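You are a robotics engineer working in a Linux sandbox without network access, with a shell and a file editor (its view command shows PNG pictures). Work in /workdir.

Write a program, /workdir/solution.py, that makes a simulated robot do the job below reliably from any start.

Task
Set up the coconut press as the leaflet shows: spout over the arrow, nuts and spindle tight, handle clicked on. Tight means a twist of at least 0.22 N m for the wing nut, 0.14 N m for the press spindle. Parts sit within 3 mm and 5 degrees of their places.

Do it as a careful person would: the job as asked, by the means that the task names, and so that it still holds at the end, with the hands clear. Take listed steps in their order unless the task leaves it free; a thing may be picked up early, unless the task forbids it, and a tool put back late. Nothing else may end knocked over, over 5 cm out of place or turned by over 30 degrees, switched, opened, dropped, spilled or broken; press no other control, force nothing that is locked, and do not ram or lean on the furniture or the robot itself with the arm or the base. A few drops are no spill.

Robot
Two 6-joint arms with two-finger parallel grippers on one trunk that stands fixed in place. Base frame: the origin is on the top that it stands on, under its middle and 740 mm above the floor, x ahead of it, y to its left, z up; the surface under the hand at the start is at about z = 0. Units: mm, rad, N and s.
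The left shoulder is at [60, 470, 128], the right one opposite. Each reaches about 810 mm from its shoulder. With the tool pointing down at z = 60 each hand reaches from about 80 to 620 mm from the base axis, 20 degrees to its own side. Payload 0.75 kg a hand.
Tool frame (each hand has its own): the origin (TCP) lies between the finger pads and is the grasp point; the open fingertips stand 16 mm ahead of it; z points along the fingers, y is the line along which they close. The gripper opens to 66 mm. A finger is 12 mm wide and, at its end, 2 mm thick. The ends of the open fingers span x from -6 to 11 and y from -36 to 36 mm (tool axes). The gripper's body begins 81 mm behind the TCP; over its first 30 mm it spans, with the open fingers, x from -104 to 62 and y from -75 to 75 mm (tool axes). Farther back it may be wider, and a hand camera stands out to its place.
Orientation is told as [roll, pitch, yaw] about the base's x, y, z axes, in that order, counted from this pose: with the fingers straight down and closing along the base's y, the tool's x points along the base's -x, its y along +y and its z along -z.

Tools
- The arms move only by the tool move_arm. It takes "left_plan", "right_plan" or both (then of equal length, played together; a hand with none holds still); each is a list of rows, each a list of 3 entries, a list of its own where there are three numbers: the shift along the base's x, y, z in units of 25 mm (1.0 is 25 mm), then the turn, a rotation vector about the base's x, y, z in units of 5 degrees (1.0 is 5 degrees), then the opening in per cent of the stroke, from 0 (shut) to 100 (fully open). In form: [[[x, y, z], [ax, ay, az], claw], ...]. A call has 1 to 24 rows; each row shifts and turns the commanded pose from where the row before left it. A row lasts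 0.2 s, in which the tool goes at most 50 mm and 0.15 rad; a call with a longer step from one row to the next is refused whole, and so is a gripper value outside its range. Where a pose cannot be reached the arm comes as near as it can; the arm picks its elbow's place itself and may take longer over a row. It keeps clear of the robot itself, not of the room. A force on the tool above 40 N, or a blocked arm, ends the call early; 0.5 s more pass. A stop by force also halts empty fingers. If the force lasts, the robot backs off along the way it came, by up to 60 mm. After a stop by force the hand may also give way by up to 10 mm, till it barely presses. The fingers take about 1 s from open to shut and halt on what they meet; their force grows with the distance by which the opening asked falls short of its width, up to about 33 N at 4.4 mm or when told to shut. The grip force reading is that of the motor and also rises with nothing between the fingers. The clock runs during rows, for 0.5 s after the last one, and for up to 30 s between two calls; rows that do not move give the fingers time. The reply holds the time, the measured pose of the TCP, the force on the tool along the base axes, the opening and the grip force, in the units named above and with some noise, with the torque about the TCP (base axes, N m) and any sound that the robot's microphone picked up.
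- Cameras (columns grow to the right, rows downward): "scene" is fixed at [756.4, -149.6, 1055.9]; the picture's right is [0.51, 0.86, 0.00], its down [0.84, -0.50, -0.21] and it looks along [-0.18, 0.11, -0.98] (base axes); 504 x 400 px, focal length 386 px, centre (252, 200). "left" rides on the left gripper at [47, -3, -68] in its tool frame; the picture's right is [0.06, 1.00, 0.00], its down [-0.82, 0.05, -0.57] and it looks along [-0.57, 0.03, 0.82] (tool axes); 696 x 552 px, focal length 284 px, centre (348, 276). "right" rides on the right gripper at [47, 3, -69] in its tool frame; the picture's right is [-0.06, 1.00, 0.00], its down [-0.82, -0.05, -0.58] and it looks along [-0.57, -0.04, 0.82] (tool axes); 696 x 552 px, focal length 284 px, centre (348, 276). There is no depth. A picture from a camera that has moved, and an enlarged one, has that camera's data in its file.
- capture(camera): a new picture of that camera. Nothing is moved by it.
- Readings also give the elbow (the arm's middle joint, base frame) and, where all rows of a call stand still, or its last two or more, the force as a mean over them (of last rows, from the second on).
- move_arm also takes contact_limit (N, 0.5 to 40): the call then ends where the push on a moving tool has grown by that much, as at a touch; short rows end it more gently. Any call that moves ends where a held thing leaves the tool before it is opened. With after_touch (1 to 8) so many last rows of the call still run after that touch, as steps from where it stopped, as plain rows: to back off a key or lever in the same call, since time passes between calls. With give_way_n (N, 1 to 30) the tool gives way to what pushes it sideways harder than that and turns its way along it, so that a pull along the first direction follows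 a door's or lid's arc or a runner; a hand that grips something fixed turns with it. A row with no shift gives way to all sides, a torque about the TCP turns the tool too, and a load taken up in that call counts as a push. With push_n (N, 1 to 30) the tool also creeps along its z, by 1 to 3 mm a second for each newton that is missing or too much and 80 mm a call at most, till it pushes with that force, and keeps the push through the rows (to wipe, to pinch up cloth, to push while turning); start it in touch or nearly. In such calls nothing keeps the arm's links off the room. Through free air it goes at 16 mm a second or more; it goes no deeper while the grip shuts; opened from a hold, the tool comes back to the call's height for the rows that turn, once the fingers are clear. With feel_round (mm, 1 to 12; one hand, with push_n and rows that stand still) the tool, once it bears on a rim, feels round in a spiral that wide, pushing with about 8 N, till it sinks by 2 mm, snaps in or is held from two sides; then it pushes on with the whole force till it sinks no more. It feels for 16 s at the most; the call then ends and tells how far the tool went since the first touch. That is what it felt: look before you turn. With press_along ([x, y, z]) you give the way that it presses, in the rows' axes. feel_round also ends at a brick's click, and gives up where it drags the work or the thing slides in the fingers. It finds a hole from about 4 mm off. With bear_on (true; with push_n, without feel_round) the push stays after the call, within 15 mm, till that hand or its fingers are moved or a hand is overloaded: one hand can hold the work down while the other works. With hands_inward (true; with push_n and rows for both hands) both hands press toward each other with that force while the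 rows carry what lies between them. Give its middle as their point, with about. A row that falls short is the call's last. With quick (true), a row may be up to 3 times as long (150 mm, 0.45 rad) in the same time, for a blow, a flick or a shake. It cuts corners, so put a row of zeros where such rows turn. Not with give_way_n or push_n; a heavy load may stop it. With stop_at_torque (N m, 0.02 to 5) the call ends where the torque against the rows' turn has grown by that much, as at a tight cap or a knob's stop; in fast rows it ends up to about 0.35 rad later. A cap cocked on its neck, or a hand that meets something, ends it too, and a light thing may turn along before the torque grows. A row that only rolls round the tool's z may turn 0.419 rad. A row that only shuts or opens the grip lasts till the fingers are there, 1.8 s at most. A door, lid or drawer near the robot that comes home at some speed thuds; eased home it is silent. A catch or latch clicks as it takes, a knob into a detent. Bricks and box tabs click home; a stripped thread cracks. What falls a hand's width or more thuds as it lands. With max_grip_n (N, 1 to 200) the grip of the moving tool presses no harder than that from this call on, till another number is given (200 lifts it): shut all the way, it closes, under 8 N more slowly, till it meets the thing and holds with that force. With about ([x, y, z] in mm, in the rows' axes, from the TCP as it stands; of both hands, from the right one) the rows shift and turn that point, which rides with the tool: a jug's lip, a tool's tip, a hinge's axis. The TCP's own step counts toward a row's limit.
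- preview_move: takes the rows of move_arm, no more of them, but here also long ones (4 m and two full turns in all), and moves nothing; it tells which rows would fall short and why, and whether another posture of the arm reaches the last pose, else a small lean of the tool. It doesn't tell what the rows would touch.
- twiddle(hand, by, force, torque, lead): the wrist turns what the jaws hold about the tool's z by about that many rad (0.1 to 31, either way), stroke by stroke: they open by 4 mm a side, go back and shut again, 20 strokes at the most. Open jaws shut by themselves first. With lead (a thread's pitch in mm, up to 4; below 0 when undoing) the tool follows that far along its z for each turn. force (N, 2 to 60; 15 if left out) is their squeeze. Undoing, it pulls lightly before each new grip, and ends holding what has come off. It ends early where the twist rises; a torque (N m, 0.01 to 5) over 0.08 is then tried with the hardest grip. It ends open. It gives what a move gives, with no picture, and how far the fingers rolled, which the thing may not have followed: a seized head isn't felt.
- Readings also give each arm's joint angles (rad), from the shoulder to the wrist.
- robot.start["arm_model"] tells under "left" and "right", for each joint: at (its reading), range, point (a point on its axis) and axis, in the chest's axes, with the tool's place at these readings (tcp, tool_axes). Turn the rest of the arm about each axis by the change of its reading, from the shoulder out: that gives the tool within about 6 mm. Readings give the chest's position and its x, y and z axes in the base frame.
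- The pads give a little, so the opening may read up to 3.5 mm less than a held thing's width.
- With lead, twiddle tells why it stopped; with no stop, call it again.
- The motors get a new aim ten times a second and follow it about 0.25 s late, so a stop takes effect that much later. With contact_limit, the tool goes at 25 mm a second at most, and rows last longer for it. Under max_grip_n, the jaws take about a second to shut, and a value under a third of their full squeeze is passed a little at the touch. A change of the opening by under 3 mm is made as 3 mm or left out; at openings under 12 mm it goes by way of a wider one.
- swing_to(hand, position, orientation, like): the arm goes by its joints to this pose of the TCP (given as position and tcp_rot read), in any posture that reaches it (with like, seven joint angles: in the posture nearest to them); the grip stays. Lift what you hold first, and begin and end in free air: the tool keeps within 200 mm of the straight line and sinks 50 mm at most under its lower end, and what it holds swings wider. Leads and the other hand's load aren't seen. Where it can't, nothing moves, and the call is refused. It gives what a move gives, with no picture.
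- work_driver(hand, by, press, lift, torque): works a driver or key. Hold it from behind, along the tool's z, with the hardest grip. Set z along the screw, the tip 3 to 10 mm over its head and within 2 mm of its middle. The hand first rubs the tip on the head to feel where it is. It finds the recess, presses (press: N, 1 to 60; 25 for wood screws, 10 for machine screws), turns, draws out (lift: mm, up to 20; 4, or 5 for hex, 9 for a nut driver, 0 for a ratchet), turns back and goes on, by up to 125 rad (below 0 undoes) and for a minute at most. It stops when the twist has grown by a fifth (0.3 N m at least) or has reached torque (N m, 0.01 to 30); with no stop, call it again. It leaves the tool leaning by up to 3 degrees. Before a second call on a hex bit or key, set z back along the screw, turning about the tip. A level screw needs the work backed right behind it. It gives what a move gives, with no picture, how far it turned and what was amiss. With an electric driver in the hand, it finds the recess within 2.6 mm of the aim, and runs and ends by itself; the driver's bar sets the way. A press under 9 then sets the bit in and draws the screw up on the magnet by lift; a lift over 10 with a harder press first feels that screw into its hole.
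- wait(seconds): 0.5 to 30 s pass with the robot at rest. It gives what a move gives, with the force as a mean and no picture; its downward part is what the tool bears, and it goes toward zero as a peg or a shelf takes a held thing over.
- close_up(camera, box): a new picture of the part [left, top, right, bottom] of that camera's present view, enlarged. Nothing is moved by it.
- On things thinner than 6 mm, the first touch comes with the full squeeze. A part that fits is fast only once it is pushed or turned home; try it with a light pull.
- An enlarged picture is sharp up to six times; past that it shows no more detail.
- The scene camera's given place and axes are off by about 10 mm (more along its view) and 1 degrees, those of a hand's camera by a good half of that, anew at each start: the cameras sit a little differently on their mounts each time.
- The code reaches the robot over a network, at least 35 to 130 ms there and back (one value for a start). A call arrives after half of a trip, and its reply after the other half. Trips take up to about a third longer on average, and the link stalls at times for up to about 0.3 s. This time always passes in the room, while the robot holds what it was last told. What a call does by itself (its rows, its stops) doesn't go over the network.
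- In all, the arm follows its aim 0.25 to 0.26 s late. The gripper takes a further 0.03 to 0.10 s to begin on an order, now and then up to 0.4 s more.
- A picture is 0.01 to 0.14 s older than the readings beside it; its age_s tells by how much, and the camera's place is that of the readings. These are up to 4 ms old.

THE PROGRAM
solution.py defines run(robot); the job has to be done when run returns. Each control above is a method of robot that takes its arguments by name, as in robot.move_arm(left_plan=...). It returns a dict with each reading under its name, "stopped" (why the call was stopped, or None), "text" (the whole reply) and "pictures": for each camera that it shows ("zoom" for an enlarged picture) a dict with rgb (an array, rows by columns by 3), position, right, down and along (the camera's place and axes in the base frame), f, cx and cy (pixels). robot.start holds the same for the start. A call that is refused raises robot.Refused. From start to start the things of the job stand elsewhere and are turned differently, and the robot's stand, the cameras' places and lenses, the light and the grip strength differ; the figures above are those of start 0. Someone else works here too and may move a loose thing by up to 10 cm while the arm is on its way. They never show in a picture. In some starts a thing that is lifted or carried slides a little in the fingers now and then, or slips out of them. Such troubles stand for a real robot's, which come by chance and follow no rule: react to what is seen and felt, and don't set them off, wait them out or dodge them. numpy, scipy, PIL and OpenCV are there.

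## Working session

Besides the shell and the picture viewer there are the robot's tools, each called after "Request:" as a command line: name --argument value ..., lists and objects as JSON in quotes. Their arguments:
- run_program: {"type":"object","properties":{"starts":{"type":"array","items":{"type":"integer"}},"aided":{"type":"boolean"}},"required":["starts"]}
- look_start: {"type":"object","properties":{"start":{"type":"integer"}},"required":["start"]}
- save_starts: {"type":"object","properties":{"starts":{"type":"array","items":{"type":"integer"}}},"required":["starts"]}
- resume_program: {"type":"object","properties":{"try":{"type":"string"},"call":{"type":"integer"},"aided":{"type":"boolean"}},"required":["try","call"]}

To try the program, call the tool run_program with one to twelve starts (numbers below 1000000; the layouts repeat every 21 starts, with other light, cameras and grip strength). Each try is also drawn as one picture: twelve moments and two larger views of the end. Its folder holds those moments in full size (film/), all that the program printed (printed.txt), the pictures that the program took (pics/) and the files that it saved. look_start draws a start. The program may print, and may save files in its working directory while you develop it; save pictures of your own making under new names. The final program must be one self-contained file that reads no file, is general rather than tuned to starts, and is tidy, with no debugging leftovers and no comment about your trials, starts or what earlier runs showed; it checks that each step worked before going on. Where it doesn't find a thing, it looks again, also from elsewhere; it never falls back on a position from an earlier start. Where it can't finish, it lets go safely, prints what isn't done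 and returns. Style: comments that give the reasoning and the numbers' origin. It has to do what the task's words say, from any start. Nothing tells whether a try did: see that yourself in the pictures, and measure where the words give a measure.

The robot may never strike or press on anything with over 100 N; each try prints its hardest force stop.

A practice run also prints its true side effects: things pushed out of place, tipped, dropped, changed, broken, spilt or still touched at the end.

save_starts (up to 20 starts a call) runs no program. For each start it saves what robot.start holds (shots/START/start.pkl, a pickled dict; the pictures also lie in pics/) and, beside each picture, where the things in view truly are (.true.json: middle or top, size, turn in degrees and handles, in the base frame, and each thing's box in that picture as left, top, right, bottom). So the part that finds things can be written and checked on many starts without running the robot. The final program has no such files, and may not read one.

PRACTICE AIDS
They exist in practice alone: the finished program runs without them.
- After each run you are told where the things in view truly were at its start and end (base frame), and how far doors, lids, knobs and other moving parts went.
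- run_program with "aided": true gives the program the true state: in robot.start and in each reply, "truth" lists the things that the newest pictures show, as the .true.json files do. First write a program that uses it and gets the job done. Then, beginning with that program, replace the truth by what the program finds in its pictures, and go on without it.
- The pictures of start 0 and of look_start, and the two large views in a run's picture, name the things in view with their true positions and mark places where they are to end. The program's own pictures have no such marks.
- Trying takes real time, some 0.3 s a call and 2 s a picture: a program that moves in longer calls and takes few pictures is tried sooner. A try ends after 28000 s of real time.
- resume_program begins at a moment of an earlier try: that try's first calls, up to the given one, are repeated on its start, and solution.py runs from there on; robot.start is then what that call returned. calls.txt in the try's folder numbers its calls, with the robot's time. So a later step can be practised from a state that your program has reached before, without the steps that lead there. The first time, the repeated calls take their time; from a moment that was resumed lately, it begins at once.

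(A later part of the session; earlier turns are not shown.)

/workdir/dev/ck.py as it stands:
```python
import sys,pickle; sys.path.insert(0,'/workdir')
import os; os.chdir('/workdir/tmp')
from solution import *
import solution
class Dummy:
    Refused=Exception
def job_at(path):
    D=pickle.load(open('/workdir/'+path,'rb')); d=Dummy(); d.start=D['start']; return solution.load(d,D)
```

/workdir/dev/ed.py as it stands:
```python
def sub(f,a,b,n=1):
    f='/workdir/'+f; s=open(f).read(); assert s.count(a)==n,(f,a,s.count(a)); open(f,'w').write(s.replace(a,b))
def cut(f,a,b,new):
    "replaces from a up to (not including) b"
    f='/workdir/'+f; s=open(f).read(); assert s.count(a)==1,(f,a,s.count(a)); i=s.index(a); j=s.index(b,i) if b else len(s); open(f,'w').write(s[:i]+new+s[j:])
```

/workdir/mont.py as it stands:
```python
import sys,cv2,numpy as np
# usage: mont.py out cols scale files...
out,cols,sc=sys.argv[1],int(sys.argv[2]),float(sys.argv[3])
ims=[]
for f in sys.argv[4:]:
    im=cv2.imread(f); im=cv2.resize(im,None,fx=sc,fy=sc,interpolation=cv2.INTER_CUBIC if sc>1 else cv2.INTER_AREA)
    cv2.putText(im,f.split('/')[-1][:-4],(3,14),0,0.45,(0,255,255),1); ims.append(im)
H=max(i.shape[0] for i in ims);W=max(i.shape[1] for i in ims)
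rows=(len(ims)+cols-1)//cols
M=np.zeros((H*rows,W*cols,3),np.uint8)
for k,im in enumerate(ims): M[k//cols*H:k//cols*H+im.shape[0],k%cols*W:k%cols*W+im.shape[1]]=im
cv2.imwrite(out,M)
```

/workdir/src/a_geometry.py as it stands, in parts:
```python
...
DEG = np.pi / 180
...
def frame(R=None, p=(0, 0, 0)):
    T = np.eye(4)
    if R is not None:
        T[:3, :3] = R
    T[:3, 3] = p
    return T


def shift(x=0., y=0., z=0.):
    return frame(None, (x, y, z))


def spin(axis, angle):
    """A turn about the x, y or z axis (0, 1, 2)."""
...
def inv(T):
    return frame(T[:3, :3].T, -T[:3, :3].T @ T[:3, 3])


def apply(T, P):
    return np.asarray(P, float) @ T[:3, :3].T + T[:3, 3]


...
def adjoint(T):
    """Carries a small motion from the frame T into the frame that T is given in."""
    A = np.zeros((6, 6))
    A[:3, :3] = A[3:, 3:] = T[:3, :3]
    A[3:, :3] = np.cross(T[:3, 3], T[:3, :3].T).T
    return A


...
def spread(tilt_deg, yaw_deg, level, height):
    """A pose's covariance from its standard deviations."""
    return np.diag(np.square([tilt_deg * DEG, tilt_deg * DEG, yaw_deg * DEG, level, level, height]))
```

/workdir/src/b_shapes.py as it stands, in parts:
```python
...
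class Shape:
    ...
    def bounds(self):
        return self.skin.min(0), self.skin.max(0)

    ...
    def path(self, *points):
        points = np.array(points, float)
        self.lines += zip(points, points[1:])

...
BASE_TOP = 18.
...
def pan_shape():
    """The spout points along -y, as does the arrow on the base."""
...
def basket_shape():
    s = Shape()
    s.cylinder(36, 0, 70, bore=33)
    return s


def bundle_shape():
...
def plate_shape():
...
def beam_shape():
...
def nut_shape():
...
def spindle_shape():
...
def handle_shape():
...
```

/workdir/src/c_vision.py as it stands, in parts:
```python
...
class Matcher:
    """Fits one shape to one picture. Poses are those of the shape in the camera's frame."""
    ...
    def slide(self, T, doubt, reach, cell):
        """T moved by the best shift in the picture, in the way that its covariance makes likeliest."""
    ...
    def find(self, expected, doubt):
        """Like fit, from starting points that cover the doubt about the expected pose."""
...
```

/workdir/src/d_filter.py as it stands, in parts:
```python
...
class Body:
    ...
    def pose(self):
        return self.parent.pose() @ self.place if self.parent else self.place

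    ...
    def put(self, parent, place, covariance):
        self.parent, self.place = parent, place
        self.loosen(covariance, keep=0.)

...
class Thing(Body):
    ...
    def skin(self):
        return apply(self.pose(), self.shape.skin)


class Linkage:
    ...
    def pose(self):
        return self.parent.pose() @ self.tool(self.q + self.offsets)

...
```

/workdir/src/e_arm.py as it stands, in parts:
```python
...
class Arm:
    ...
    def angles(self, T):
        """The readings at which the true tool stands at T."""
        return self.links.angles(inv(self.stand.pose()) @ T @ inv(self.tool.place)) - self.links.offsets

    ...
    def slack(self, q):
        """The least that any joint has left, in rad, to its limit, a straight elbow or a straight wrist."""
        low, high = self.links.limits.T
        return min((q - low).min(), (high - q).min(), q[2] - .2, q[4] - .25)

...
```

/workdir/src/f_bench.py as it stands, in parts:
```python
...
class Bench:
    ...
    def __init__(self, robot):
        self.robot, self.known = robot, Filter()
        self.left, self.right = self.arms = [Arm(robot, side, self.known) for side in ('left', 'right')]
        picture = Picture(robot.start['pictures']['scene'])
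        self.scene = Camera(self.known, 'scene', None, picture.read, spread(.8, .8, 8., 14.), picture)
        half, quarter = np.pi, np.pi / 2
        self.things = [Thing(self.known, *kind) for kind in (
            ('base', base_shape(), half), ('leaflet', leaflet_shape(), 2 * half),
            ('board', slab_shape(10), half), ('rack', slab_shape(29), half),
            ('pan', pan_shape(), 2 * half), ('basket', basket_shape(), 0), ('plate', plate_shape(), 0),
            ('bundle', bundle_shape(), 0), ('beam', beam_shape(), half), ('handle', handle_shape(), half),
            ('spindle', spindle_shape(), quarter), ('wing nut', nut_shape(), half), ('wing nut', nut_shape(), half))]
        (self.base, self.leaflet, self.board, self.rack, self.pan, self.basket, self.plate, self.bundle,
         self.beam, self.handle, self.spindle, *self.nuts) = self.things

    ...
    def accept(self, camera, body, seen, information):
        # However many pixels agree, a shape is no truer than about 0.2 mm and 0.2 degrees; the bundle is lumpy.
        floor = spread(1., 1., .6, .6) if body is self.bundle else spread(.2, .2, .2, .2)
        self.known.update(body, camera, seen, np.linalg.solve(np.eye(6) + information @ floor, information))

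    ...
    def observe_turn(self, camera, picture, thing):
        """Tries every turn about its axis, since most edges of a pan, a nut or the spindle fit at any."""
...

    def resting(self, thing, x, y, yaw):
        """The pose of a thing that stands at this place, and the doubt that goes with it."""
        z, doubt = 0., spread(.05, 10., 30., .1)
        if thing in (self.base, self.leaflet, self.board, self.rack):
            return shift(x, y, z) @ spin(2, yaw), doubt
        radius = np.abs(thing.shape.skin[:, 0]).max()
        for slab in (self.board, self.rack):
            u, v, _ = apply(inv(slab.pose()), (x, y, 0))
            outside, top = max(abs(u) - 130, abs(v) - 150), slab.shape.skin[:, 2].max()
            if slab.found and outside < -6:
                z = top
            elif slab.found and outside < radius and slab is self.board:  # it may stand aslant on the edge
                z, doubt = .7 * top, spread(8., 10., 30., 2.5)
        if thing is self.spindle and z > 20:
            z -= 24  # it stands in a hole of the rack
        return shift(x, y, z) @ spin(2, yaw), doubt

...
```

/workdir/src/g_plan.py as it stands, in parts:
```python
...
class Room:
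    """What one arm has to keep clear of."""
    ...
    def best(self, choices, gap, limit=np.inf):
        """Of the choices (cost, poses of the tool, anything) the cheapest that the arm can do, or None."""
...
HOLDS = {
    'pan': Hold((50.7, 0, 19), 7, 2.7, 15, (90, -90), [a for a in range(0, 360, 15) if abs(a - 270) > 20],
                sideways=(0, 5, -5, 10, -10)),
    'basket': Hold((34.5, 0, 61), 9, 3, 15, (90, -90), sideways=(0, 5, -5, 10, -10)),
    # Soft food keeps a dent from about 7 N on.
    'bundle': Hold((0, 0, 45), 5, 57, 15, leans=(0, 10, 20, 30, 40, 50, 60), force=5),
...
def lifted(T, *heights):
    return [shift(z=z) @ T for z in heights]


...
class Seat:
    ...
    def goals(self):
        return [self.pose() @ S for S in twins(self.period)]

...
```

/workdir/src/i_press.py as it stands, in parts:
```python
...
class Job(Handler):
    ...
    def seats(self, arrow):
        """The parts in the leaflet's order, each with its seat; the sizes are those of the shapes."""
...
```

```bash
cd /workdir; awk '$1>=169 && $1<=196' runs/040_start1/trace.txt | cut -c1-70; echo; awk '$1>=257 && $1<=285' runs/040_start18/trace.txt | cut -c1-70; python mont.py tmp/m.png 3 .7 runs/040_start18/o0257.jpg runs/040_start18/o0270.jpg runs/040_start18/o0285.jpg
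```

```text
170 right rows 1 p [335.2  12.2 163.4] f [ 0.3 -0.8 -2. ] tq [0.03, -0
171 right rows 21 p [343.1  26.3 161.7] f [-1.6 -5.3 -1.5] tq [0.01, 0
172 right rows 2 p [343.5  26.6 135.5] f [1.5 3.5 2.1] tq [-0.04, 0.02
173 right rows 1 p [343.9  25.5 133.5] f [ 0.7  0.1 -0.2] tq [-0.07, -
174 right rows 6 p [343.7  27.  105.6] f [0.2 0.6 0.9] tq [-0.07, 0.09
175 right rows 1 p [344.   26.1  96.9] f [ 0.9  3.3 -0.4] tq [-0.03, 0
176 right rows 6 p [344.   26.3  95.6] f [0.  0.2 5.8] tq [-0.13, 0.05
177 right rows 2 p [344.8  27.3  96.2] f [-3.3 -5.7  5. ] tq [0.01, 0.
178 right rows 2 p [345.2  28.6  96.2] f [-3.1 -6.1  5.7] tq [-0.11, 0
179 right rows 1 p [345.9  30.2  96.8] f [-2.1 -6.7  5.9] tq [0.02, -0
180 right rows 1 p [345.8  29.9  96.8] f [1.  1.8 1.4] tq [-0.04, -0.0
181 right rows 8 p [344.3  27.9 140.5] f [-0.3  0.5 -2.3] tq [0.07, -0
182 right rows 1 p [344.6  27.6 141.2] f [ 0.2  1.5 -2. ] tq [-0.01, 0
184 right rows 1 p [344.7  24.1 140.3] f [3.9 7.2 0.4] tq [-0.05, 0.03
185 right rows 1 p [345.   23.8 140.1] f [1.9 5.5 0.6] tq [-0.01, 0.06
186 right rows 8 p [344.5  24.8 101.7] f [0.8 1.  2. ] tq [-0.05, 0.06
187 right rows 1 p [345.7  25.4  99.8] f [1.  3.1 1.5] tq [-0.05, 0.07
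188 right rows 1 p [344.3  26.2  97.9] f [0.4 2.  0.5] tq [-0.01, -0.0
189 right rows 6 p [344.3  27.5  95.9] f [-3.7 -3.2  8.7] tq [0.01, 0.
190 right rows 2 p [345.3  28.2  96.1] f [-3.5 -6.5  7.7] tq [0.01, 0.
191 right rows 1 p [346.2  29.6  96.6] f [-4.1 -6.5  6.3] tq [0.02, -0
192 right rows 3 p [346.8  32.3  97.3] f [-0.8 -0.2 10.6] tq [-0.13, 0
193 right rows 1 p [347.2  31.8  97.4] f [-0.6  0.   3.7] tq [-0.06, 0
194 right rows 8 p [347.1  29.8 137.8] f [ 0.8  0.  -2.7] tq [0.06, -0
195 right rows 1 p [346.7  30.3 142.8] f [-1.  -2.5 -1.9] tq [0.05, 0.

258 right rows 1 p [343.7   9.7 163.7] f [-0.6  0.7 -2.4] tq [0.02, -0
259 right rows 22 p [349.5  21.7 161.8] f [-2.5 -6.6 -1.2] tq [0.01, 0
260 right rows 2 p [352.7  22.7 141. ] f [-0.4 -0.8  0.7] tq [-0.02, -
261 right rows 1 p [352.4  22.3 137.9] f [-0.8 -1.   0.8] tq [0.07, 0.
262 right rows 6 p [354.8  20.8 101.2] f [-0.4  0.4  1.2] tq [-0.04, 0
263 right rows 1 p [354.   20.3  97.2] f [1.3 2.  2. ] tq [-0.02, -0.0
264 right rows 6 p [354.6  21.8  95.9] f [-0.2  1.8 11.1] tq [-0.1, 0.
265 right rows 2 p [353.8  22.1  95.7] f [-3.  -7.2  6. ] tq [-0.01, -
266 right rows 1 p [355.1  24.9  96.6] f [-2.4 -6.8  6.5] tq [0.03, 0.
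267 right rows 1 p [355.7  24.6  96.8] f [0.9 2.6 1.2] tq [0.0, -0.01,
268 right rows 8 p [355.1  22.5 139.9] f [-0.9 -0.3 -1.1] tq [0.03, -0
269 right rows 1 p [354.5  22.4 141.2] f [-0.4 -0.8 -0.8] tq [0.05, 0.
271 right rows 1 p [354.   20.6 138.8] f [2.1 6.5 1.1] tq [-0.06, -0.0
272 right rows 1 p [354.1  19.  138.5] f [ 0.8  3.4 -0.6] tq [0.03, 0.
273 right rows 8 p [352.5  22.1 101.3] f [1.2 0.9 2.5] tq [-0.09, 0.03
274 right rows 1 p [354.1  21.3  98.7] f [0.9 1.7 0.4] tq [0.0, 0.02, 
275 right rows 7 p [354.4  21.8  95.4] f [-3.7 -4.1  8.6] tq [-0.06, -
276 right rows 2 p [355.2  22.9  95.8] f [-3.2 -6.3  7.6] tq [0.02, -0
277 right rows 3 p [354.9  22.7  95.5] f [-2.4 -7.6  7.9] tq [-0.05, 0
278 right rows 1 p [354.9  23.4  95.8] f [-0.1 -4.5  7.1] tq [-0.16, 0
279 right rows 1 p [354.7  23.1  95.5] f [-2.5 -7.2  6.1] tq [0.04, 0.
280 right rows 1 p [354.6  22.9  95.2] f [-1.7 -6.3  6.1] tq [0.06, 0.
281 right rows 1 p [354.5  24.4  95.6] f [-1.1 -6.4  7.4] tq [0.01, -0
282 right rows 1 p [354.7  24.1  95.7] f [0.8 2.1 2.7] tq [-0.04, 0.05
283 right rows 8 p [355.3  22.4 136.9] f [-0.5  0.  -2.9] tq [0.06, -0
284 right rows 1 p [354.6  23.1 138.1] f [ 1.1  2.9 -0.6] tq [-0.04, 0
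```

View /workdir/tmp/m.png

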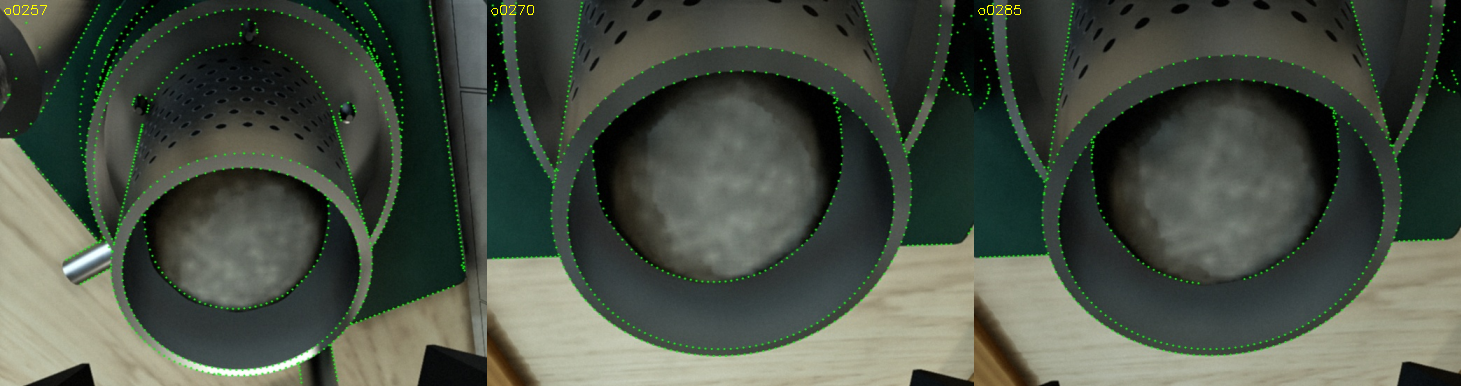

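```bash
cd /workdir; cat dev/p1.py; grep -h "base at" runs/040*/printed.txt runs/034*/printed.txt; cat > dev/t1.py <<'E'
from ck import *
job=job_at('runs/040_start10/ck_1pan.pkl'); thing,seat=job.seats(job.arrow)[1]
hold=HOLDS['basket']
for arm in job.arms:
  there=Room(job,arm,{thing:None},alone=True)
  for cost,G in hold.grasps[:16]:
    puts=[(0.,lifted(goal@G,seat.release,seat.rise),None) for goal in seat.goals()]
    sl=max(min(arm.slack(arm.angles(T)) for T in p[1]) for p in puts)
    b=there.best(puts,hold.width+10)
    print(arm.side,f'{cost:.2f} lean {np.arcsin(-G[2,0])/DEG:.0f}/{np.arcsin(G[2,1])/DEG:.0f} slack {sl:.2f}',b and round(b[0],2))
E
cd dev; OMP_NUM_THREADS=1 python t1.py
```

```text
import json
from s1 import *
def truebench(s):
    st=pickle.load(open(f'../shots/{s}/start.pkl','rb')); r=R(); r.start=st; b=Job(r); TT={}
    for f in ('scene','left','right'):
        for x in json.load(open(f'../shots/{s}/pics/000_{f}.true.json'))['things']:
            l=TT.setdefault(x['name'],[])
            if not any(norm(np.subtract(x['centre'],y['centre']))<3 for y in l): l.append(x)
    for t in b.things:
        l=TT.get(NAMES[t.name]); k=1 if t is b.nuts[1] else 0
        if not l or len(l)<=k: continue
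        x=l[k]; t.place=shift(*x['centre'])@spin(2,x['yaw']*DEG)@shift(*-np.array(OFF[t.name])); t.found=True
    if not b.rack.found: b.rack.place=b.beam.pose()@shift(20,100,-29); b.rack.found=True
    if not b.board.found: b.board.place=shift(530,-235 if s!=2 else -275,0)@spin(2,np.pi/2); b.board.found=True
    for t,o in((b.nuts[0],(-85,-20,29)),(b.nuts[1],(-10,-20,29)),(b.spindle,(60,60,5)),(b.handle,(-50,80,29))): t.place=b.rack.pose()@shift(*o); t.found=True
    for a,y in zip(b.arms,(500,-500)): a.links.q=a.angles(shift(300,y,260)@pointing(0))
    return b
def desc(G):
    z=G[:3,2]; return f'{np.arcsin(-G[2,0])/DEG:.0f}/{np.arcsin(G[2,1])/DEG:.0f}'
if __name__=='__main__':
  for s in [int(a) for a in sys.argv[1:]] or range(20):
    b=truebench(s); t0=time.time(); B=b.workplace()
    room=min(apart(b.base.shape,between(b.base.pose(),B,k/10),t.shape,t.pose()) for k in range(11) for t in b.things if t is not b.base)
    out=f'{s} P0 {B[:2,3].round()} room {room:.0f}'
    for a in b.arms:
        try: G=b.post_grasp(a,B); out+=f' z{G[2,3]:.0f}^{desc(G)}'
        except Trouble as e: out+=' NOPOST'
    b.base.place=B
    for t,seat in b.seats(0):
        t1=time.time(); p=plan_transfer(b,t,t.pose(),seat); out+=f' | {t.name[:4]} '
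        if not p:
            try:
                place,p=plan_stopover(b,t,seat); out+=f'{p[0].side[0]}{desc(p[1])}>{place.pose()[:3,3].round()}{time.time()-t1:.0f}s>'; t.place=place.pose(); p=plan_transfer(b,t,t.pose(),seat)
            except Trouble: pass
        out+=(f'{p[0].side[0]}{desc(p[1])}' if p else 'NONE'); t.place=seat.pose()
        if seat.thread or t is b.handle:
            a=b.nearest(t.pose()[:3,3]); th=seat.thread
            T=b.upright(a,t,th.grip+seat.release,th.depth,th.stroke) if th else b.upright(a,t,20,0); out+=f' {a.side[0]}^{180-tilt_of(T)/DEG:.0f}'
    print(out,round(time.time()-t0),flush=True)
   base at [347.3  23.2  -0. ]  err [-0.7 -1.8 -0. ] yaw -0.6 tilt 0.0/0
   base at [373.3  28.7  -0. ]  err [ 0.2 -5.3 -0. ] yaw 0.1 tilt 0.0/0
   base at [345.5  27.4  -0. ]  err [-0.5 -1.6 -0. ] yaw 0.4 tilt 0.0/0
   base at [360.3  21.6   0. ]  err [-0.7  1.6  0. ] yaw -0.5 tilt 0.0/0
   base at [378.4  28.8   0. ]  err [-0.6  3.8  0. ] yaw -0.1 tilt 0.0/0
   base at [361.4  27.8   0. ]  err [-0.6 -1.2  0. ] yaw 0.5 tilt 0.0/0
   base at [374.   28.5   0. ]  err [ 2.  -1.5  0. ] yaw 0.1 tilt 0.0/0
   base at [349.3  26.6   0. ]  err [-5.7  4.6  0. ] yaw -0.2 tilt 0.0/0
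   base at [356.2  25.6  -0. ]  err [ 0.2  0.7 -0. ] yaw -0.1 tilt 0.0/0
   base at [344.8  23.1   0. ]  err [-9.2 -1.9  0. ] yaw 0.1 tilt 0.0/0
   base at [341.3  26.    0. ]  err [-1.7 -2.   0. ] yaw -0.2 tilt 0.0/0
   base at [356.3  28.    0. ]  err [-0.7 -7.   0. ] yaw -0.5 tilt 0.0/0
   base at [377.   27.1   0. ]  err [ 3.  -4.9  0. ] yaw -0.5 tilt 0.0/0
   base at [370.8  23.8   0. ]  err [ 5.8 -1.2  0. ] yaw 0.2 tilt 0.0/0
   base at [353.   28.6   0. ]  err [-3.  -6.4  0. ] yaw -1.0 tilt 0.0/0
   base at [359.7  26.2   0. ]  err [ 4.7 -1.8  0. ] yaw -0.3 tilt 0.0/0
   base at [368.6  26.9   0. ]  err [ 6.6 -5.1  0. ] yaw -0.8 tilt 0.0/0
   base at [349.4  26.   -0. ]  err [-4.6 -1.  -0. ] yaw -0.5 tilt 0.0/0
   base at [335.3  27.3   0. ]  err [-4.7  1.3  0. ] yaw 0.3 tilt 0.0/0
   base at [353.7  29.    0. ]  err [-1.3  0.   0. ] yaw 0.1 tilt 0.0/0
left 0.00 lean 0/0 slack 0.26 1.66
left 0.00 lean 0/0 slack 0.26 1.05
left 0.25 lean 10/0 slack 0.42 0.36
left 0.25 lean 10/0 slack 0.42 1.16
left 0.40 lean -10/0 slack 0.46 1.1
left 0.40 lean -10/0 slack 0.46 0.71
left 0.50 lean 20/0 slack 0.67 0.4
left 0.50 lean 20/0 slack 0.68 0.86
left 0.75 lean 30/0 slack 0.71 0.09
left 0.75 lean 30/0 slack 0.74 0.46
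left 0.80 lean -20/0 slack 0.69 None
left 0.80 lean -20/0 slack 0.68 None
left 0.83 lean 0/5 slack 0.45 1.49
left 0.83 lean 0/-5 slack -0.09 None
left 0.83 lean 0/5 slack -0.08 None
left 0.83 lean 0/-5 slack 0.45 0.52
right 0.00 lean 0/0 slack -0.21 None
right 0.00 lean 0/0 slack -0.21 None
right 0.25 lean 10/0 slack -0.21 None
right 0.25 lean 10/0 slack -0.21 None
right 0.40 lean -10/0 slack -0.21 None
right 0.40 lean -10/0 slack -0.21 None
right 0.50 lean 20/0 slack 0.15 None
right 0.50 lean 20/0 slack 0.14 None
right 0.75 lean 30/0 slack 0.55 None
right 0.75 lean 30/0 slack 0.54 None
right 0.80 lean -20/0 slack 0.24 None
right 0.80 lean -20/0 slack 0.24 None
right 0.83 lean 0/5 slack -0.21 None
right 0.83 lean 0/-5 slack -0.21 None
right 0.83 lean 0/5 slack -0.21 None
right 0.83 lean 0/-5 slack -0.21 None
```

```bash
cd /workdir; cat src/a_geometry.py | sed -n 1,99p; sed -n 44,94p src/d_filter.py; cat dev/r12.py | head -30
```

```text
"""Sets up the coconut press: pan, basket, bundle, plate, beam, wing nuts, spindle, handle.

Every part is found by fitting its known edges to the pictures. One Kalman filter holds the
parts' poses together with the errors of the cameras and of the arms' readings, so each look
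also calibrates the robot. Lengths are in mm; angles are in rad unless a name says deg.
"""
import functools
import itertools

import cv2
import numpy as np
from numpy.linalg import norm
from scipy.spatial import ConvexHull
from scipy.spatial.transform import Rotation

DEG = np.pi / 180
UP = np.array([0., 0., 1.])


class Trouble(Exception):
    """A step did not work; the text says how."""


# ---------------------------------------------------------------- geometry

def unit(v):
    v = np.asarray(v, float)
    return v / np.maximum(norm(v, axis=-1, keepdims=True), 1e-12)


def frame(R=None, p=(0, 0, 0)):
    T = np.eye(4)
    if R is not None:
        T[:3, :3] = R
    T[:3, 3] = p
    return T


def shift(x=0., y=0., z=0.):
    return frame(None, (x, y, z))


def spin(axis, angle):
    """A turn about the x, y or z axis (0, 1, 2)."""
    i, j = (axis + 1) % 3, (axis + 2) % 3
    T = np.eye(4)
    T[i, i] = T[j, j] = np.cos(angle)
    T[j, i] = np.sin(angle)
    T[i, j] = -T[j, i]
    return T


def inv(T):
    return frame(T[:3, :3].T, -T[:3, :3].T @ T[:3, 3])


def apply(T, P):
    return np.asarray(P, float) @ T[:3, :3].T + T[:3, 3]


def motion(x):
    """The frame for six numbers: a rotation vector, then a shift."""
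    return frame(Rotation.from_rotvec(np.array(x[:3], float)).as_matrix(), x[3:])


def numbers(T):
    """The inverse of motion."""
    return np.r_[Rotation.from_matrix(T[:3, :3]).as_rotvec(), T[:3, 3]]


def between(A, B, part):
    return A @ motion(part * numbers(inv(A) @ B))


def adjoint(T):
    """Carries a small motion from the frame T into the frame that T is given in."""
    A = np.zeros((6, 6))
    A[:3, :3] = A[3:, 3:] = T[:3, :3]
    A[3:, :3] = np.cross(T[:3, 3], T[:3, :3].T).T
    return A


def yaw_of(T):
    return np.arctan2(T[1, 0] - T[0, 1], T[0, 0] + T[1, 1])


def tilt_of(T):
    return np.arccos(np.clip(T[2, 2], -1, 1))


def wrap(angle, period=2 * np.pi):
    return (angle + period / 2) % period - period / 2


def spread(tilt_deg, yaw_deg, level, height):
    """A pose's covariance from its standard deviations."""
    return np.diag(np.square([tilt_deg * DEG, tilt_deg * DEG, yaw_deg * DEG, level, level, height]))


class Body:
    """A frame at an uncertain place in its parent's frame."""

    def __init__(self, known, parent, place, covariance):
        self.known, self.parent, self.place = known, parent, place
        self.slot = known.add(self, covariance)

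    def pose(self):
        return self.parent.pose() @ self.place if self.parent else self.place

    def twists(self):
        return adjoint(self.pose())

    def nudge(self, x):
        self.place = self.place @ motion(x)

    def move(self, M):
        """Moves the body by M, given in its own frame."""
        change = np.eye(len(self.known.covariance))
        change[self.slot, self.slot] = adjoint(inv(M))
        self.known.covariance = change @ self.known.covariance @ change.T
        self.place = self.place @ M

    def loosen(self, covariance, keep=1.):
        """Keeps that share of what is known about the place and adds new doubt."""
        self.known.covariance[self.slot] *= keep
        self.known.covariance[:, self.slot] *= keep
        self.known.covariance[self.slot, self.slot] += covariance

    def put(self, parent, place, covariance):
        self.parent, self.place = parent, place
        self.loosen(covariance, keep=0.)

    def hand_to(self, parent):
        """From now on the body moves with another parent."""
        change = np.eye(len(self.known.covariance))
        change[self.slot] = self.known.rates(self, parent)
        self.known.covariance = change @ self.known.covariance @ change.T
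        self.parent, self.place = parent, inv(parent.pose()) @ self.pose() if parent else self.pose()


class Thing(Body):
    def __init__(self, known, name, shape, period):
        """period: the turn about its z after which it looks the same; 0 for a round thing."""
        super().__init__(known, None, np.eye(4), np.zeros((6, 6)))
        self.name, self.shape, self.period, self.found = name, shape, period, False

    def skin(self):
        return apply(self.pose(), self.shape.skin)



_t=Job.tighten
def tighten(j,arm,t,th,drag):
    r=_t(j,arm,t,th,drag); print('MORE',end='')
    for k in range(16):
        arm.roll(.05)
        if arm.twist>(.8 if th.tight>.2 else .6) or arm.stopped: break
    print(); arm.relax(); return r
Job.tighten=tighten
```

```bash
cd /workdir; for f in runs/03[34]_*/printed.txt runs/040*/printed.txt; do awk -v f=$f '/take /{held=0;name=$3} /^   gap/{held=1;next} /SEATED|done at/{held=0} /pressed/{p=NR} held&&$0~("sees " name)&&/moved/{ print substr(f,6,11), (NR==p+1?"P":" "), substr($0,1,100)}' $f; done | grep -v "sees beam\|sees bundle"; grep -h "STOPPED" runs/040*/printed.txt | sed 's/.*): //' | cut -c1-70 | sort | uniq -c
```

```text
033_start0/      [127] right sees pan 0.71 n145 moved [ 0.5 -0.3 -0.5] [-0.7  0.6 -2.2] err [-6.4 -3.5  2.8] yaw -
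033_start0/      [130] right sees pan 0.71 n142 moved [-0.   0.4  0.4] [ 0.1 -0.4 -1.7] err [-5.5 -2.9  1.6] yaw -
033_start0/      [162] right sees basket 0.85 n157 moved [2.  3.2 0. ] [-3.2  1.9 -0.4] err [-6.  -2.1 -0.2] yaw 0
033_start0/ P    [191] right sees basket 0.72 n157 moved [-1.2  0.1 -0. ] [ 0.3 -1.4 -0.4] err [-5.2 -1.5 -0.8] ya
033_start2/      [165] right sees basket 0.85 n174 moved [ 2.7 -2.2  0. ] [ 2.6  2.9 -0.5] err [ 5.  -0.6 -0. ] ya
033_start3/      [126] right sees pan 0.83 n155 moved [ 0.6 -1.6 -0.9] [ 0.6  0.2 -1.4] err [-3.8 -1.8  0. ] yaw -
033_start3/      [173] right sees pan 0.76 n289 moved [1.1 0.9 0.5] [-2.   1.5 -1.4] err [-2.6  0.   0.3] yaw 0.3 
033_start3/      [200] right sees basket 0.75 n205 moved [0.5 0.  0. ] [-0.4  1.6  0. ] err [-3.1 -1.3 -0.2] yaw 0
033_start3/      [439] left sees wing nut 0.84 n207 moved [-0.6 -0.1  0.3] [-0.5 -2.5  0.4] err [-2.7 -0.4 -0.6] y
033_start3/      [552] left sees spindle 0.73 n156 moved [ 0.2  0.1 -3.1] [-2.2  0.2  0. ] err [-2.5  0.1  0.1] ya
033_start5/      [121] right sees pan 0.47 n214 moved [-0.1 -0.8 -2.1] [1.8 0.5 0.8] err [ 1.1 -8.5  0.9] yaw 2.9 
033_start5/      [124] right sees pan 0.47 n213 moved [ 0.1 -0.2 -0.7] [0.4 0.  0. ] err [ 0.6 -8.1  0.7] yaw 2.6 
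033_start5/      [128] right sees pan 0.50 n219 moved [-0.2  0.2 -1.5] [ 0.8  0.3 -0.2] err [ 0.5 -7.4  0.5] yaw 1
033_start5/      [132] right sees pan 0.65 n338 moved [ 0.4 -0.7 -1.6] [0.7 1.5 0.3] err [-0.1 -7.1  0.3] yaw -0.4
033_start5/      [160] right sees pan 0.68 n286 moved [ 0.3 -0.3 -0.1] [1.  0.7 1.1] err [ 0.8 -6.2  0.3] yaw 0.0 
034_start11      [98] right sees pan 0.66 n179 moved [-0.8  0.4 -0.6] [-0.3 -0.5 -7.4] err [ 5.6 -0.9 -0.2] yaw 0.
034_start11      [165] right sees basket 0.85 n169 moved [-3.5 -0.1 -0.4] [-0.  -3.6 -1. ] err [ 5.4  0.1 -0.8] ya
034_start11 P    [191] right sees basket 0.77 n169 moved [ 1.6 -0.6 -0.1] [0.8 2.1 0.4] err [ 6.2 -0.6  0.1] yaw 0
034_start11      [203] right sees basket 0.78 n234 moved [-2.  -1.6 -0.1] [  3.7   0.7 -11.2] err [ 6.7 -0.   1.8]
034_start11      [545] left sees wing nut 0.86 n210 moved [-0.5  0.5 -0.1] [-0.8 -2.4 -0.1] err [ 5.3  1.  -0.2] y
034_start13      [100] right sees pan 0.69 n89 moved [ 3.1  1.2 -0.5] [-1.   2.6  1.4] err [-8.9 -8.3 -0.6] yaw -0
034_start13      [109] right sees pan 0.73 n272 moved [-0.3 -0.4 -0.4] [ 1.8 -1.5 -0.1] err [-7.7 -7.1  0.2] yaw -
034_start13      [138] right sees pan 0.82 n250 moved [-0.2  0.2  0.2] [ 0.  -0.6  3.6] err [-2.9 -8.1  0.2] yaw -
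034_start13      [168] right sees basket 0.76 n201 moved [-0.7 -0.3 -0. ] [ 1.2 -0.2 -1. ] err [-3.4 -7.3 -0.4] ya
034_start13 P    [320] left sees wing nut 0.85 n189 moved [0.6 0.  0.2] [0.  2.2 0.8] err [-3.4 -7.6 -0.8] yaw -0.
034_start13      [323] left sees wing nut 0.85 n194 moved [0.2 0.1 0.1] [ 0.2  1.7 -0.2] err [-3.4 -7.4 -0.7] yaw 
034_start4/      [141] right sees basket 0.74 n227 moved [-0.   0.4 -0. ] [-1.4  0.9 -2.2] err [ 4.1 -0.5 -0.1] ya
034_start4/      [207] right sees plate 0.72 n131 moved [ 0.6  0.7 -0. ] [-0.2  0.6 -3.1] err [ 5.4 -0.6 -1.2] yaw
034_start4/      [387] left sees wing nut 0.81 n216 moved [-0.4  0.1 -0.4] [-0.1 -1.5  2. ] err [ 3.8 -1.5 -0.3] y
034_start4/      [486] left sees spindle 0.66 n136 moved [0.5 0.8 1.4] [-2.3  0.1 -2.4] err [ 4.2 -1.6  0.3] yaw -
034_start6/      [127] right sees pan 0.80 n268 moved [-0.  -0.2 -0.1] [ 0.3  0.6 -1.8] err [ 13.2 -17.7   0.1] ya
034_start6/ P    [162] right sees basket 0.85 n163 moved [-1.1  0.4 -0.1] [-0.6 -1.4  0.3] err [ 5.6 -5.  -0.9] ya
034_start6/      [171] right sees basket 0.79 n220 moved [-0.4  1.4  0. ] [-0.4 -0.1 -2.5] err [ 5.7 -4.9 -0.6] ya
034_start6/      [226] right sees plate 0.77 n140 moved [ 0.6 -0.3 -0. ] [ 1.1  1.  -1.3] err [ 6.6 -5.5 -1.3] yaw
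034_start6/      [295] left sees wing nut 0.85 n205 moved [-0.3 -0.2  0.5] [ 0.9 -1.3  0.2] err [ 5.1 -5.3 -0.2] y
034_start7/ P    [505] left sees spindle 0.70 n135 moved [-1.8 -0.6  0.4] [ 0.6 -2.2  0.1] err [-5.  -0.2 -0.3] ya
034_start7/      [508] left sees spindle 0.69 n142 moved [-0.9  0.   0.6] [ 0.1 -3.  -0.7] err [-4.2 -0.8 -0.2] ya
034_start7/      [652] left sees handle 0.83 n199 moved [ 0.3 -0.3 -0.7] [ 2.  -1.2 -1.7] err [-4.7 -0.1  0.9] yaw
034_start8/      [242] right sees plate 0.75 n140 moved [-1.7  1.2 -0. ] [ 2.   0.1 -0.7] err [-4.5  2.6 -2. ] yaw
034_start8/ P    [425] left sees wing nut 0.83 n195 moved [-0.8  0.3  0.8] [-0.1 -1.7 -0.5] err [-4.9  1.2 -0.1] y
034_start9/      [123] right sees pan 0.78 n261 moved [1.6 1.6 0.1] [ 0.1  0.  -1.5] err [-1.6 -0.1  0.7] yaw -0.2
034_start9/      [141] right sees basket 0.89 n168 moved [ 1.7 -4.5 -0.3] [ 5.   1.6 -0.8] err [-2.  -0.5 -0.5] ya
034_start9/      [298] left sees wing nut 0.83 n162 moved [ 2.9  0.4 -0.1] [-0.2  0.6 -5.3] err [-1.9  0.   1.3] y
034_start9/      [659] left sees handle 0.83 n209 moved [ 0.8 -0.3  0.3] [ 1.2  0.5 -4.2] err [-1.9 -0.5  0.4] yaw
040_start1/ P    [425] left sees wing nut 0.83 n193 moved [-1.4  0.  -1.2] [ 0.  -2.7 -0.1] err [-0.5 -2.3 -0.5] y
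040_start1/      [539] left sees spindle 0.65 n142 moved [-0.   1.5 -0. ] [-1.6 -0.   0.1] err [-1.6 -1.7  0.1] ya
040_start1/ P    [545] left sees spindle 0.65 n128 moved [ 0.8  3.1 -0. ] [-3.1  0.8  0. ] err [-2.3 -1.7  0.1] ya
040_start10      [132] right sees pan 0.78 n204 moved [0.8 0.5 0.4] [-0.8  0.3 -7.1] err [-0.4 -4.4  0.9] yaw -0.7
040_start12      [141] right sees pan 0.77 n288 moved [ 0.2 -0.4 -0.1] [ 0.4 -1.8 -0.4] err [-0.2 -1.8 -0.5] yaw 0
040_start12      [188] left sees pan 0.87 n243 moved [-0.1 -0.1  0.2] [-0.2 -2.2 -0.1] err [ 0.2 -1.  -0.2] yaw 0.
040_start14      [111] right sees pan 0.74 n298 moved [0.3 0.  1.9] [-1.   0.4 -1.4] err [-1.4  1.2 -0.3] yaw -0.3
040_start14      [256] right sees plate 0.79 n137 moved [-0.1 -0.2 -0. ] [-0.3 -0.9 -4.8] err [ 0.5  1.8 -0.9] yaw
040_start14 P    [321] left sees wing nut 0.85 n183 moved [1.  0.4 0.7] [-0.1  1.5 -0.2] err [-1.5  0.5 -0.3] yaw 
040_start14 P    [581] left sees spindle 0.62 n130 moved [ 0.6  2.7 -0.6] [-2.8  0.6  0.1] err [-1.7  1.1 -0.6] ya
040_start14      [719] left sees handle 0.80 n225 moved [-0.1  0.3  0. ] [-1.5 -1.   0.1] err [-0.8  0.  -0.4] yaw
040_start15      [96] right sees pan 0.62 n155 moved [ 0.5 -0.2 -0.4] [ 0.3  1.7 -1.1] err [-0.7 -0.2 -1.1] yaw -0
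040_start15      [99] right sees pan 0.63 n155 moved [ 0.5 -0.7 -1. ] [ 0.7  1.9 -1.4] err [-0.4  0.6 -0.3] yaw -0
040_start15      [152] right sees pan 0.76 n293 moved [0.4 0.1 8. ] [-2.   0.9 -2.4] err [-1.3  4.   0.1] yaw 0.0 
040_start15 P    [517] left sees wing nut 0.83 n199 moved [-1.8 -0.4  0.5] [ 0.1 -2.1  0.2] err [-1.6  2.5 -0.5] y
040_start16      [113] right sees pan 0.63 n398 moved [1.  0.8 2.1] [-3.2  2.9 -1.8] err [-0.7 -0.3 -0.6] yaw -0.1
040_start16      [143] left sees pan 0.77 n268 moved [ 0.8  0.2 -0. ] [-0.5  1.5 -0. ] err [-1.6 -0.2  0.7] yaw 0.
040_start16 P    [648] left sees spindle 0.68 n142 moved [ 2.5 -0.7  1. ] [0.7 3.4 0.3] err [-0.5 -0.6 -0.2] yaw -
040_start17      [110] right sees pan 0.66 n350 moved [ 0.3  0.4 -0.1] [-1.2  0.3 -0.9] err [ 2.5 -3.4 -0.3] yaw 0
040_start17      [310] right sees plate 0.70 n138 moved [ 0.1 -0.3 -0. ] [ 0.4 -0.  -3.3] err [ 3.9 -1.9 -1.2] yaw
040_start17 P    [531] left sees wing nut 0.79 n199 moved [ 0.3 -0.9  0.4] [ 0.3  2.5 -1.3] err [ 3.  -2.9 -0.7] y
040_start17      [534] left sees wing nut 0.79 n212 moved [0.8 0.2 9.8] [-1.   2.1  0.5] err [ 2.6 -2.3 -0. ] yaw 
040_start17 P    [652] left sees spindle 0.62 n141 moved [-0.1  3.5 -0.2] [-3.6 -0.1  0.3] err [ 2.1 -2.  -0.9] ya
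040_start17      [655] left sees spindle 0.68 n149 moved [ -0.2   0.6 -14.3] [-0.  -1.7 -0.1] err [ 2.7 -2.  -0.7]
040_start17      [813] left sees handle 0.83 n216 moved [0.5 0.3 0.1] [-0.2  1.8 -2.5] err [ 3.1 -2.9 -0.9] yaw -0
040_start18      [108] right sees pan 0.62 n334 moved [-0.1  0.9  2.4] [-2.5  1.4 -0.2] err [-5.9  5.5  0.1] yaw 0
040_start18      [142] left sees pan 0.81 n149 moved [-1.4 -1.8 -0.1] [ 0.6 -0.   1.4] err [-6.5  3.7 -1.5] yaw -0
040_start18      [194] right sees basket 0.83 n177 moved [ 1.3 -3.1 -0.2] [ 3.6  1.3 -0.9] err [-7.   4.8 -0.4] ya
040_start18      [335] right sees plate 0.74 n142 moved [ 0.3  0.7 -0. ] [-0.9 -0.6 -2.1] err [-4.6  4.8 -0.4] yaw
040_start18      [663] left sees spindle 0.65 n143 moved [ 1.6 -0.  -0. ] [-0.   1.7  0. ] err [-6.2  3.6 -0.7] ya
040_start18 P    [668] left sees spindle 0.65 n123 moved [ 3.2 -0.6  0.1] [ 0.6  3.1 -0. ] err [-6.9  4.7 -0.2] ya
040_start18      [671] left sees spindle 0.65 n156 moved [ 0.  -0.5  0.3] [ 0.4 -1.6 -0.1] err [-6.7  4.3 -0.4] ya
040_start18      [830] left sees handle 0.84 n216 moved [-0.4  1.   0. ] [ 0.4 -0.6  1.5] err [-6.1  3.3 -0.3] yaw
040_start19      [197] right sees pan 0.72 n289 moved [ 0.5 -0.2  2.3] [ 2.5 -0.4  0.3] err [ 2.4 -1.3  0.2] yaw -
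040_start19      [248] left sees pan 0.77 n286 moved [ 0.8  0.5 -0.2] [ 0.5  1.8 -1.2] err [0.6 0.3 0.5] yaw 0.7 t
040_start19      [301] right sees pan 0.79 n289 moved [ 0.2 -0.9  2. ] [ 0.9 -1.7 -0. ] err [-7.5 11.8  0.6] yaw 6
040_start19      [348] right sees basket 0.74 n197 moved [-0.2 -0.   0. ] [1.6 0.7 0.3] err [ 0.4  0.2 -0.5] yaw 0
040_start19      [499] left sees wing nut 0.85 n205 moved [-0.  -0.2  5.2] [-0.2  0.3  1.8] err [ 0.9  0.4 -0.6] y
040_start21      [529] left sees spindle 0.69 n146 moved [ -0.4   0.2 -14.9] [-1.7 -1.   1.1] err [-10.   -1.3  -0
040_start21      [690] left sees handle 0.78 n195 moved [-0.5 -0.8 -0. ] [ 0.9 -0.1 -3.5] err [-10.1  -0.7   0.7] 
040_start23      [331] left sees wing nut 0.83 n206 moved [-0.  -0.2  5. ] [ 0.6  0.2 -1.4] err [-0.9 -2.6 -0.6] y
040_start23 P    [468] left sees wing nut 0.73 n200 moved [ 2.1 -0.8 -4.7] [-0.   1.6  0.5] err [ 0.  -2.5 -0. ] y
040_start23      [715] left sees handle 0.78 n206 moved [-1.7 -0.3  0.3] [-0.4 -0.  -3.2] err [-1.1 -2.8  0.2] yaw
040_start26      [110] right sees pan 0.77 n272 moved [ 1.  -0.4  1.9] [ 1.6  1.4 -0.9] err [-2.7 -6.4 -0.3] yaw 0
040_start26      [172] right sees basket 0.78 n190 moved [ 0.4  0.5 -0. ] [-1.2  1.3 -0.5] err [-0.7 -5.8 -0.8] ya
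040_start26 P    [479] left sees wing nut 0.84 n197 moved [ 1.3 -0.2 -0.6] [ 0.   2.8 -0.6] err [-0.3 -5.5 -0.7] y
040_start26      [746] left sees handle 0.86 n198 moved [ 0.  -0.5 -0. ] [3.1 0.1 0.2] err [-1.6 -5.5 -0.5] yaw -0
     12 it sank and bears again, or is held from two sides; the commanded pose
      2 the held thing left the tool; the commanded pose is now the measured o
     26 the torque grew by the amount asked; the commanded pose is now the mea
```

```bash
cd /workdir; cp -r src tmp/src_040; python - <<'E'
import sys; sys.path.insert(0,'dev')
from ed import *
# geometry
sub('src/a_geometry.py','''yaw_deg * DEG, level, level, height]))
''','''yaw_deg * DEG, level, level, height]))


def in_axes(T, covariance):
    """A covariance that is given in the room's axes, in those of the pose T."""
    A = adjoint(frame(T[:3, :3].T))
    return A @ covariance @ A.T
''')
cut('src/d_filter.py','class Thing(Body):','    def skin(self):','''class Thing(Body):
    """period: the turn about its z after which it looks the same; 0 for a round thing.

    fallen: the turn about its x with which it lies on its side, if one hand can set it up again.
    """

    def __init__(self, known, name, shape, period, fallen=0.):
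        super().__init__(known, None, np.eye(4), np.zeros((6, 6)))
        self.name, self.shape, self.period, self.fallen = name, shape, period, fallen
        self.found, self.seat, self.grasps_tried = False, None, []

    def at_seat(self, point):
        return self.seat is not None and norm(self.seat.pose()[:2, 3] - point[:2]) < 15

''')
# bench
cut('src/f_bench.py',"            ('pan', pan_shape(), 2 * half)","        (self.base, self.leaflet",'''            ('pan', pan_shape(), 2 * half), ('basket', basket_shape(), 0, quarter), ('plate', plate_shape(), 0),
            ('bundle', bundle_shape(), 0, quarter), ('beam', beam_shape(), half), ('handle', handle_shape(), half),
            ('spindle', spindle_shape(), quarter, 81 * DEG), *[('wing nut', nut_shape(), half, quarter)] * 2)]
''')
cut('src/f_bench.py','    def resting(self','',"""    def resting(self, thing, x, y, yaw, tilt=0.):
        \"\"\"The pose of a thing that stands or lies at this place, and the doubt that goes with it.\"\"\"
        T, z, doubt = shift(x, y) @ spin(2, yaw) @ spin(0, tilt), 0., spread(.05, 10., 30., .1)
        if thing in (self.base, self.leaflet, self.board, self.rack):
            return T, doubt
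        radius = np.abs(thing.shape.skin[:, 0]).max()
        for slab, top in ((self.board, BOARD_TOP), (self.rack, RACK_TOP), (self.base, BASE_TOP)):
            outside = (np.abs(apply(inv(slab.pose()), (x, y, 0))) - slab.shape.bounds[1])[:2].max()
            if slab.found and outside < -6:
                z = top
            elif slab.found and outside < radius and slab is self.board:  # it may stand aslant on the edge
                z, doubt = .7 * top, spread(8., 10., 30., 2.5)
        if tilt:
            z -= apply(T, thing.shape.skin)[:, 2].min()
        elif thing.at_seat((x, y)):  # let fall, it may have stuck on the way in
            deep = thing.seat.mouth / 2
            z, doubt = thing.seat.pose()[2, 3] + min(deep, 10), spread(4., 10., 30., min(deep, 10))
        elif thing is self.spindle and z == RACK_TOP:
            z -= SPINDLE_SUNK
        return shift(z=z) @ T, doubt

    def candidates(self, camera, picture, thing, area, turns):
        \"\"\"The likeliest poses of the thing within the area (x0, x1, y0, y1), of the turns (yaw, tilt).

        Gives for each the share, pose and information of its fit, and the resting pose with its doubt.
        \"\"\"
        matcher, view = self.matcher(camera, picture, thing), inv(camera.pose())
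        distance = norm(apply(view, (np.mean(area[:2]), np.mean(area[2:]), 0)))
        stride, pixel = min(70., distance / 8), distance / picture.f
        cell = int(np.clip(thing.shape.radius / 25 / pixel, 2, 6))
        bare, slid = Matcher(picture, thing.shape), []
        for x in np.arange(area[0] + stride / 2, area[1] + stride / 2, stride):
            for y in np.arange(area[2] + stride / 2, area[3] + stride / 2, stride):
                for turn in turns:
                    W = self.resting(thing, x, y, *turn)[0]
                    match, T = bare.slide(view @ W, in_axes(W, spread(0, 0, 30., 0)), .7 * stride / pixel, cell)
                    slid.append((match, *(camera.pose() @ T)[:2, 3], *turn))
        found, tried = [], []
        for _, x, y, yaw, tilt in sorted(slid, reverse=True):
            W, doubt = self.resting(thing, x, y, yaw, tilt)
            if any(norm((W - V)[:2, 3]) < 8 and norm((W - V)[:3, :3]) < .42 for V in tried) or self.occupied(thing, W):
                continue
            tried.append(W)
            rolled = spread(2., 15., .5, .5) if tilt else 0
            near = in_axes(W, spread(.7, 0, 0, 5.) + np.minimum(doubt, spread(8., 4., 4., 10.))) + rolled
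            found.append((*matcher.find(view @ W, near), W, in_axes(W, doubt) + rolled))
            if len(tried) == 6:
                break
        return found

    def occupied(self, thing, T):
        \"\"\"Whether another part is known to be where this one would be.\"\"\"
        if thing in (self.leaflet, self.board, self.rack) or thing.at_seat(T[:3, 3]):
            return False
        others = [t for t in self.things if t.found and t not in (thing, self.board, self.rack)]
        return any(t.shape.distance(apply(inv(t.pose()) @ T, thing.shape.skin)).min() < -1.2
                   or norm(t.pose()[:3, 3] - T[:3, 3]) < 15 for t in others)

    def search(self, thing, views, yaw=(0., np.pi), least=.4, fallen=False):
        \"\"\"Finds a thing that is turned by yaw[0] +- yaw[1] in one of the views (camera, picture, area).\"\"\"
        span = min(2 * yaw[1], thing.period)
        n = 1 + int(span * np.clip(thing.shape.radius / 10, 3, 12))
        kinds = [[(yaw[0] + span * ((k + .5) / n - .5), 0.) for k in range(n)]]
        if fallen and thing.fallen:
            kinds.append([(a * DEG, thing.fallen) for a in range(0, 360, 10)])
        thing.found = False
        found = [(*f, camera, picture) for camera, picture, area in views for turns in kinds
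                 for f in self.candidates(camera, picture, thing, area, turns) if f[0] >= least]
        if found:
            _, seen, information, W, doubt, camera, picture = max(found, key=lambda f: f[0])
            thing.put(None, W, doubt)
            self.accept(camera, thing, seen, information)
            self.observe_turn(camera, picture, thing)
            thing.found = True
        return thing.found
""")
E
sed -n 1,40p src/b_shapes.py; grep -n "bounds\|def skin\|BASE_TOP *[,=]" src/b_shapes.py | head; sed -n 29,42p src/d_filter.py; sed -n '/^def leaflet_shape/,/^def /p' src/b_shapes.py
```

```text
# ---------------------------------------------------------------- shapes

class Shape:
    """The edges that a thing shows and the solids that it is made of, in its own frame."""

    def __init__(self):
        self.rings, self.lines, self.rods, self.tubes, self.hulls = [], [], [], [], []
        self.skin = np.zeros((0, 3))

    def bounds(self):
        return self.skin.min(0), self.skin.max(0)

    def ring(self, r, z, x=0., y=0., fillet=0.):
        self.rings.append((x, y, z, r, fillet))

    def path(self, *points):
        points = np.array(points, float)
        self.lines += zip(points, points[1:])

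    def rectangle(self, x, y, z):
        self.path((x, y, z), (-x, y, z), (-x, -y, z), (x, -y, z), (x, y, z))

    def rod(self, a, b, r, outward=None):
        """A round bar, or with outward only that quarter of it which rounds off an edge."""
        self.rods.append((np.array(a, float), np.array(b, float), r, outward))

    def tube(self, r, z0, z1, bore=0., x=0., y=0.):
        self.tubes.append((x, y, r, bore, z0, z1))
        a = np.linspace(0, 2 * np.pi, max(6, int(r)), endpoint=False)
        for radius in np.arange(r, bore, -10.):
            for z in np.linspace(z0, z1, 2 + int((z1 - z0) / 8)) if radius == r else [z1]:
                self.skin = np.vstack([self.skin, np.c_[x + radius * np.cos(a), y + radius * np.sin(a), 0 * a + z]])

    def hull(self, corners):
        self.hulls.append(np.unique(ConvexHull(corners).equations.round(6), axis=0))
        self.skin = np.vstack([self.skin, corners])

    def box(self, lo, hi, place=np.eye(4)):
        axes = [np.linspace(a, b, 2 + int((b - a) / 12)) for a, b in zip(lo, hi)]
11:    def bounds(self):
133:BASE_TOP = 18.
143:    s.cylinder(57, BASE_TOP, 22.8, bore=53)
146:        s.cylinder(11, BASE_TOP, 22.5, x=x, foot=False)
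288:    (low_a, high_a), (low_b, high_b) = a.bounds, b.bounds
295:        P = P[((P > shape.bounds[0] - least) & (P < shape.bounds[1] + least)).all(1)]
    def update(self, body, viewer, seen, information):
        """Takes in that the body was seen at this pose in the viewer's frame."""
        done = np.zeros(len(self.covariance))
        for _ in range(3):  # errors of several degrees are not linear enough for one round
            J = self.rates(body, viewer)
            miss = numbers(inv(body.pose()) @ (viewer.pose() if viewer else np.eye(4)) @ seen) + J @ done
            gain = self.covariance @ J.T @ np.linalg.solve(np.eye(6) + information @ J @ self.covariance @ J.T,
                                                           information)
            for member in self.members:
                member.nudge((gain @ miss - done)[member.slot])
            done = gain @ miss
        self.covariance -= gain @ J @ self.covariance
        self.covariance = (self.covariance + self.covariance.T) / 2

def leaflet_shape():
    """An A3 sheet that leans back and faces -y; the origin is the middle of its lower edge.

    White on a pale table shows poorly, so the printed grid and the dark panel count as edges.
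    """
    s = Shape()
    lean = spin(0, -28 * DEG)
    s.box((-210, 0, 0), (210, 3, 297), lean)
    frames = [(-210, 210, 0, 297), (-201, 201, 8, 268), (106, 196, 35, 97)]
    paths = [[(x0, z0), (x1, z0), (x1, z1), (x0, z1), (x0, z0)] for x0, x1, z0, z1 in frames]
    for path in paths + [[(-201, 139), (201, 139)]] + [[(x, 8), (x, 268)] for x in (-100, 0, 100)]:
        s.path(*apply(lean, [(x, 0, z) for x, z in path]))
    return s


def finger_edges(gap):
```

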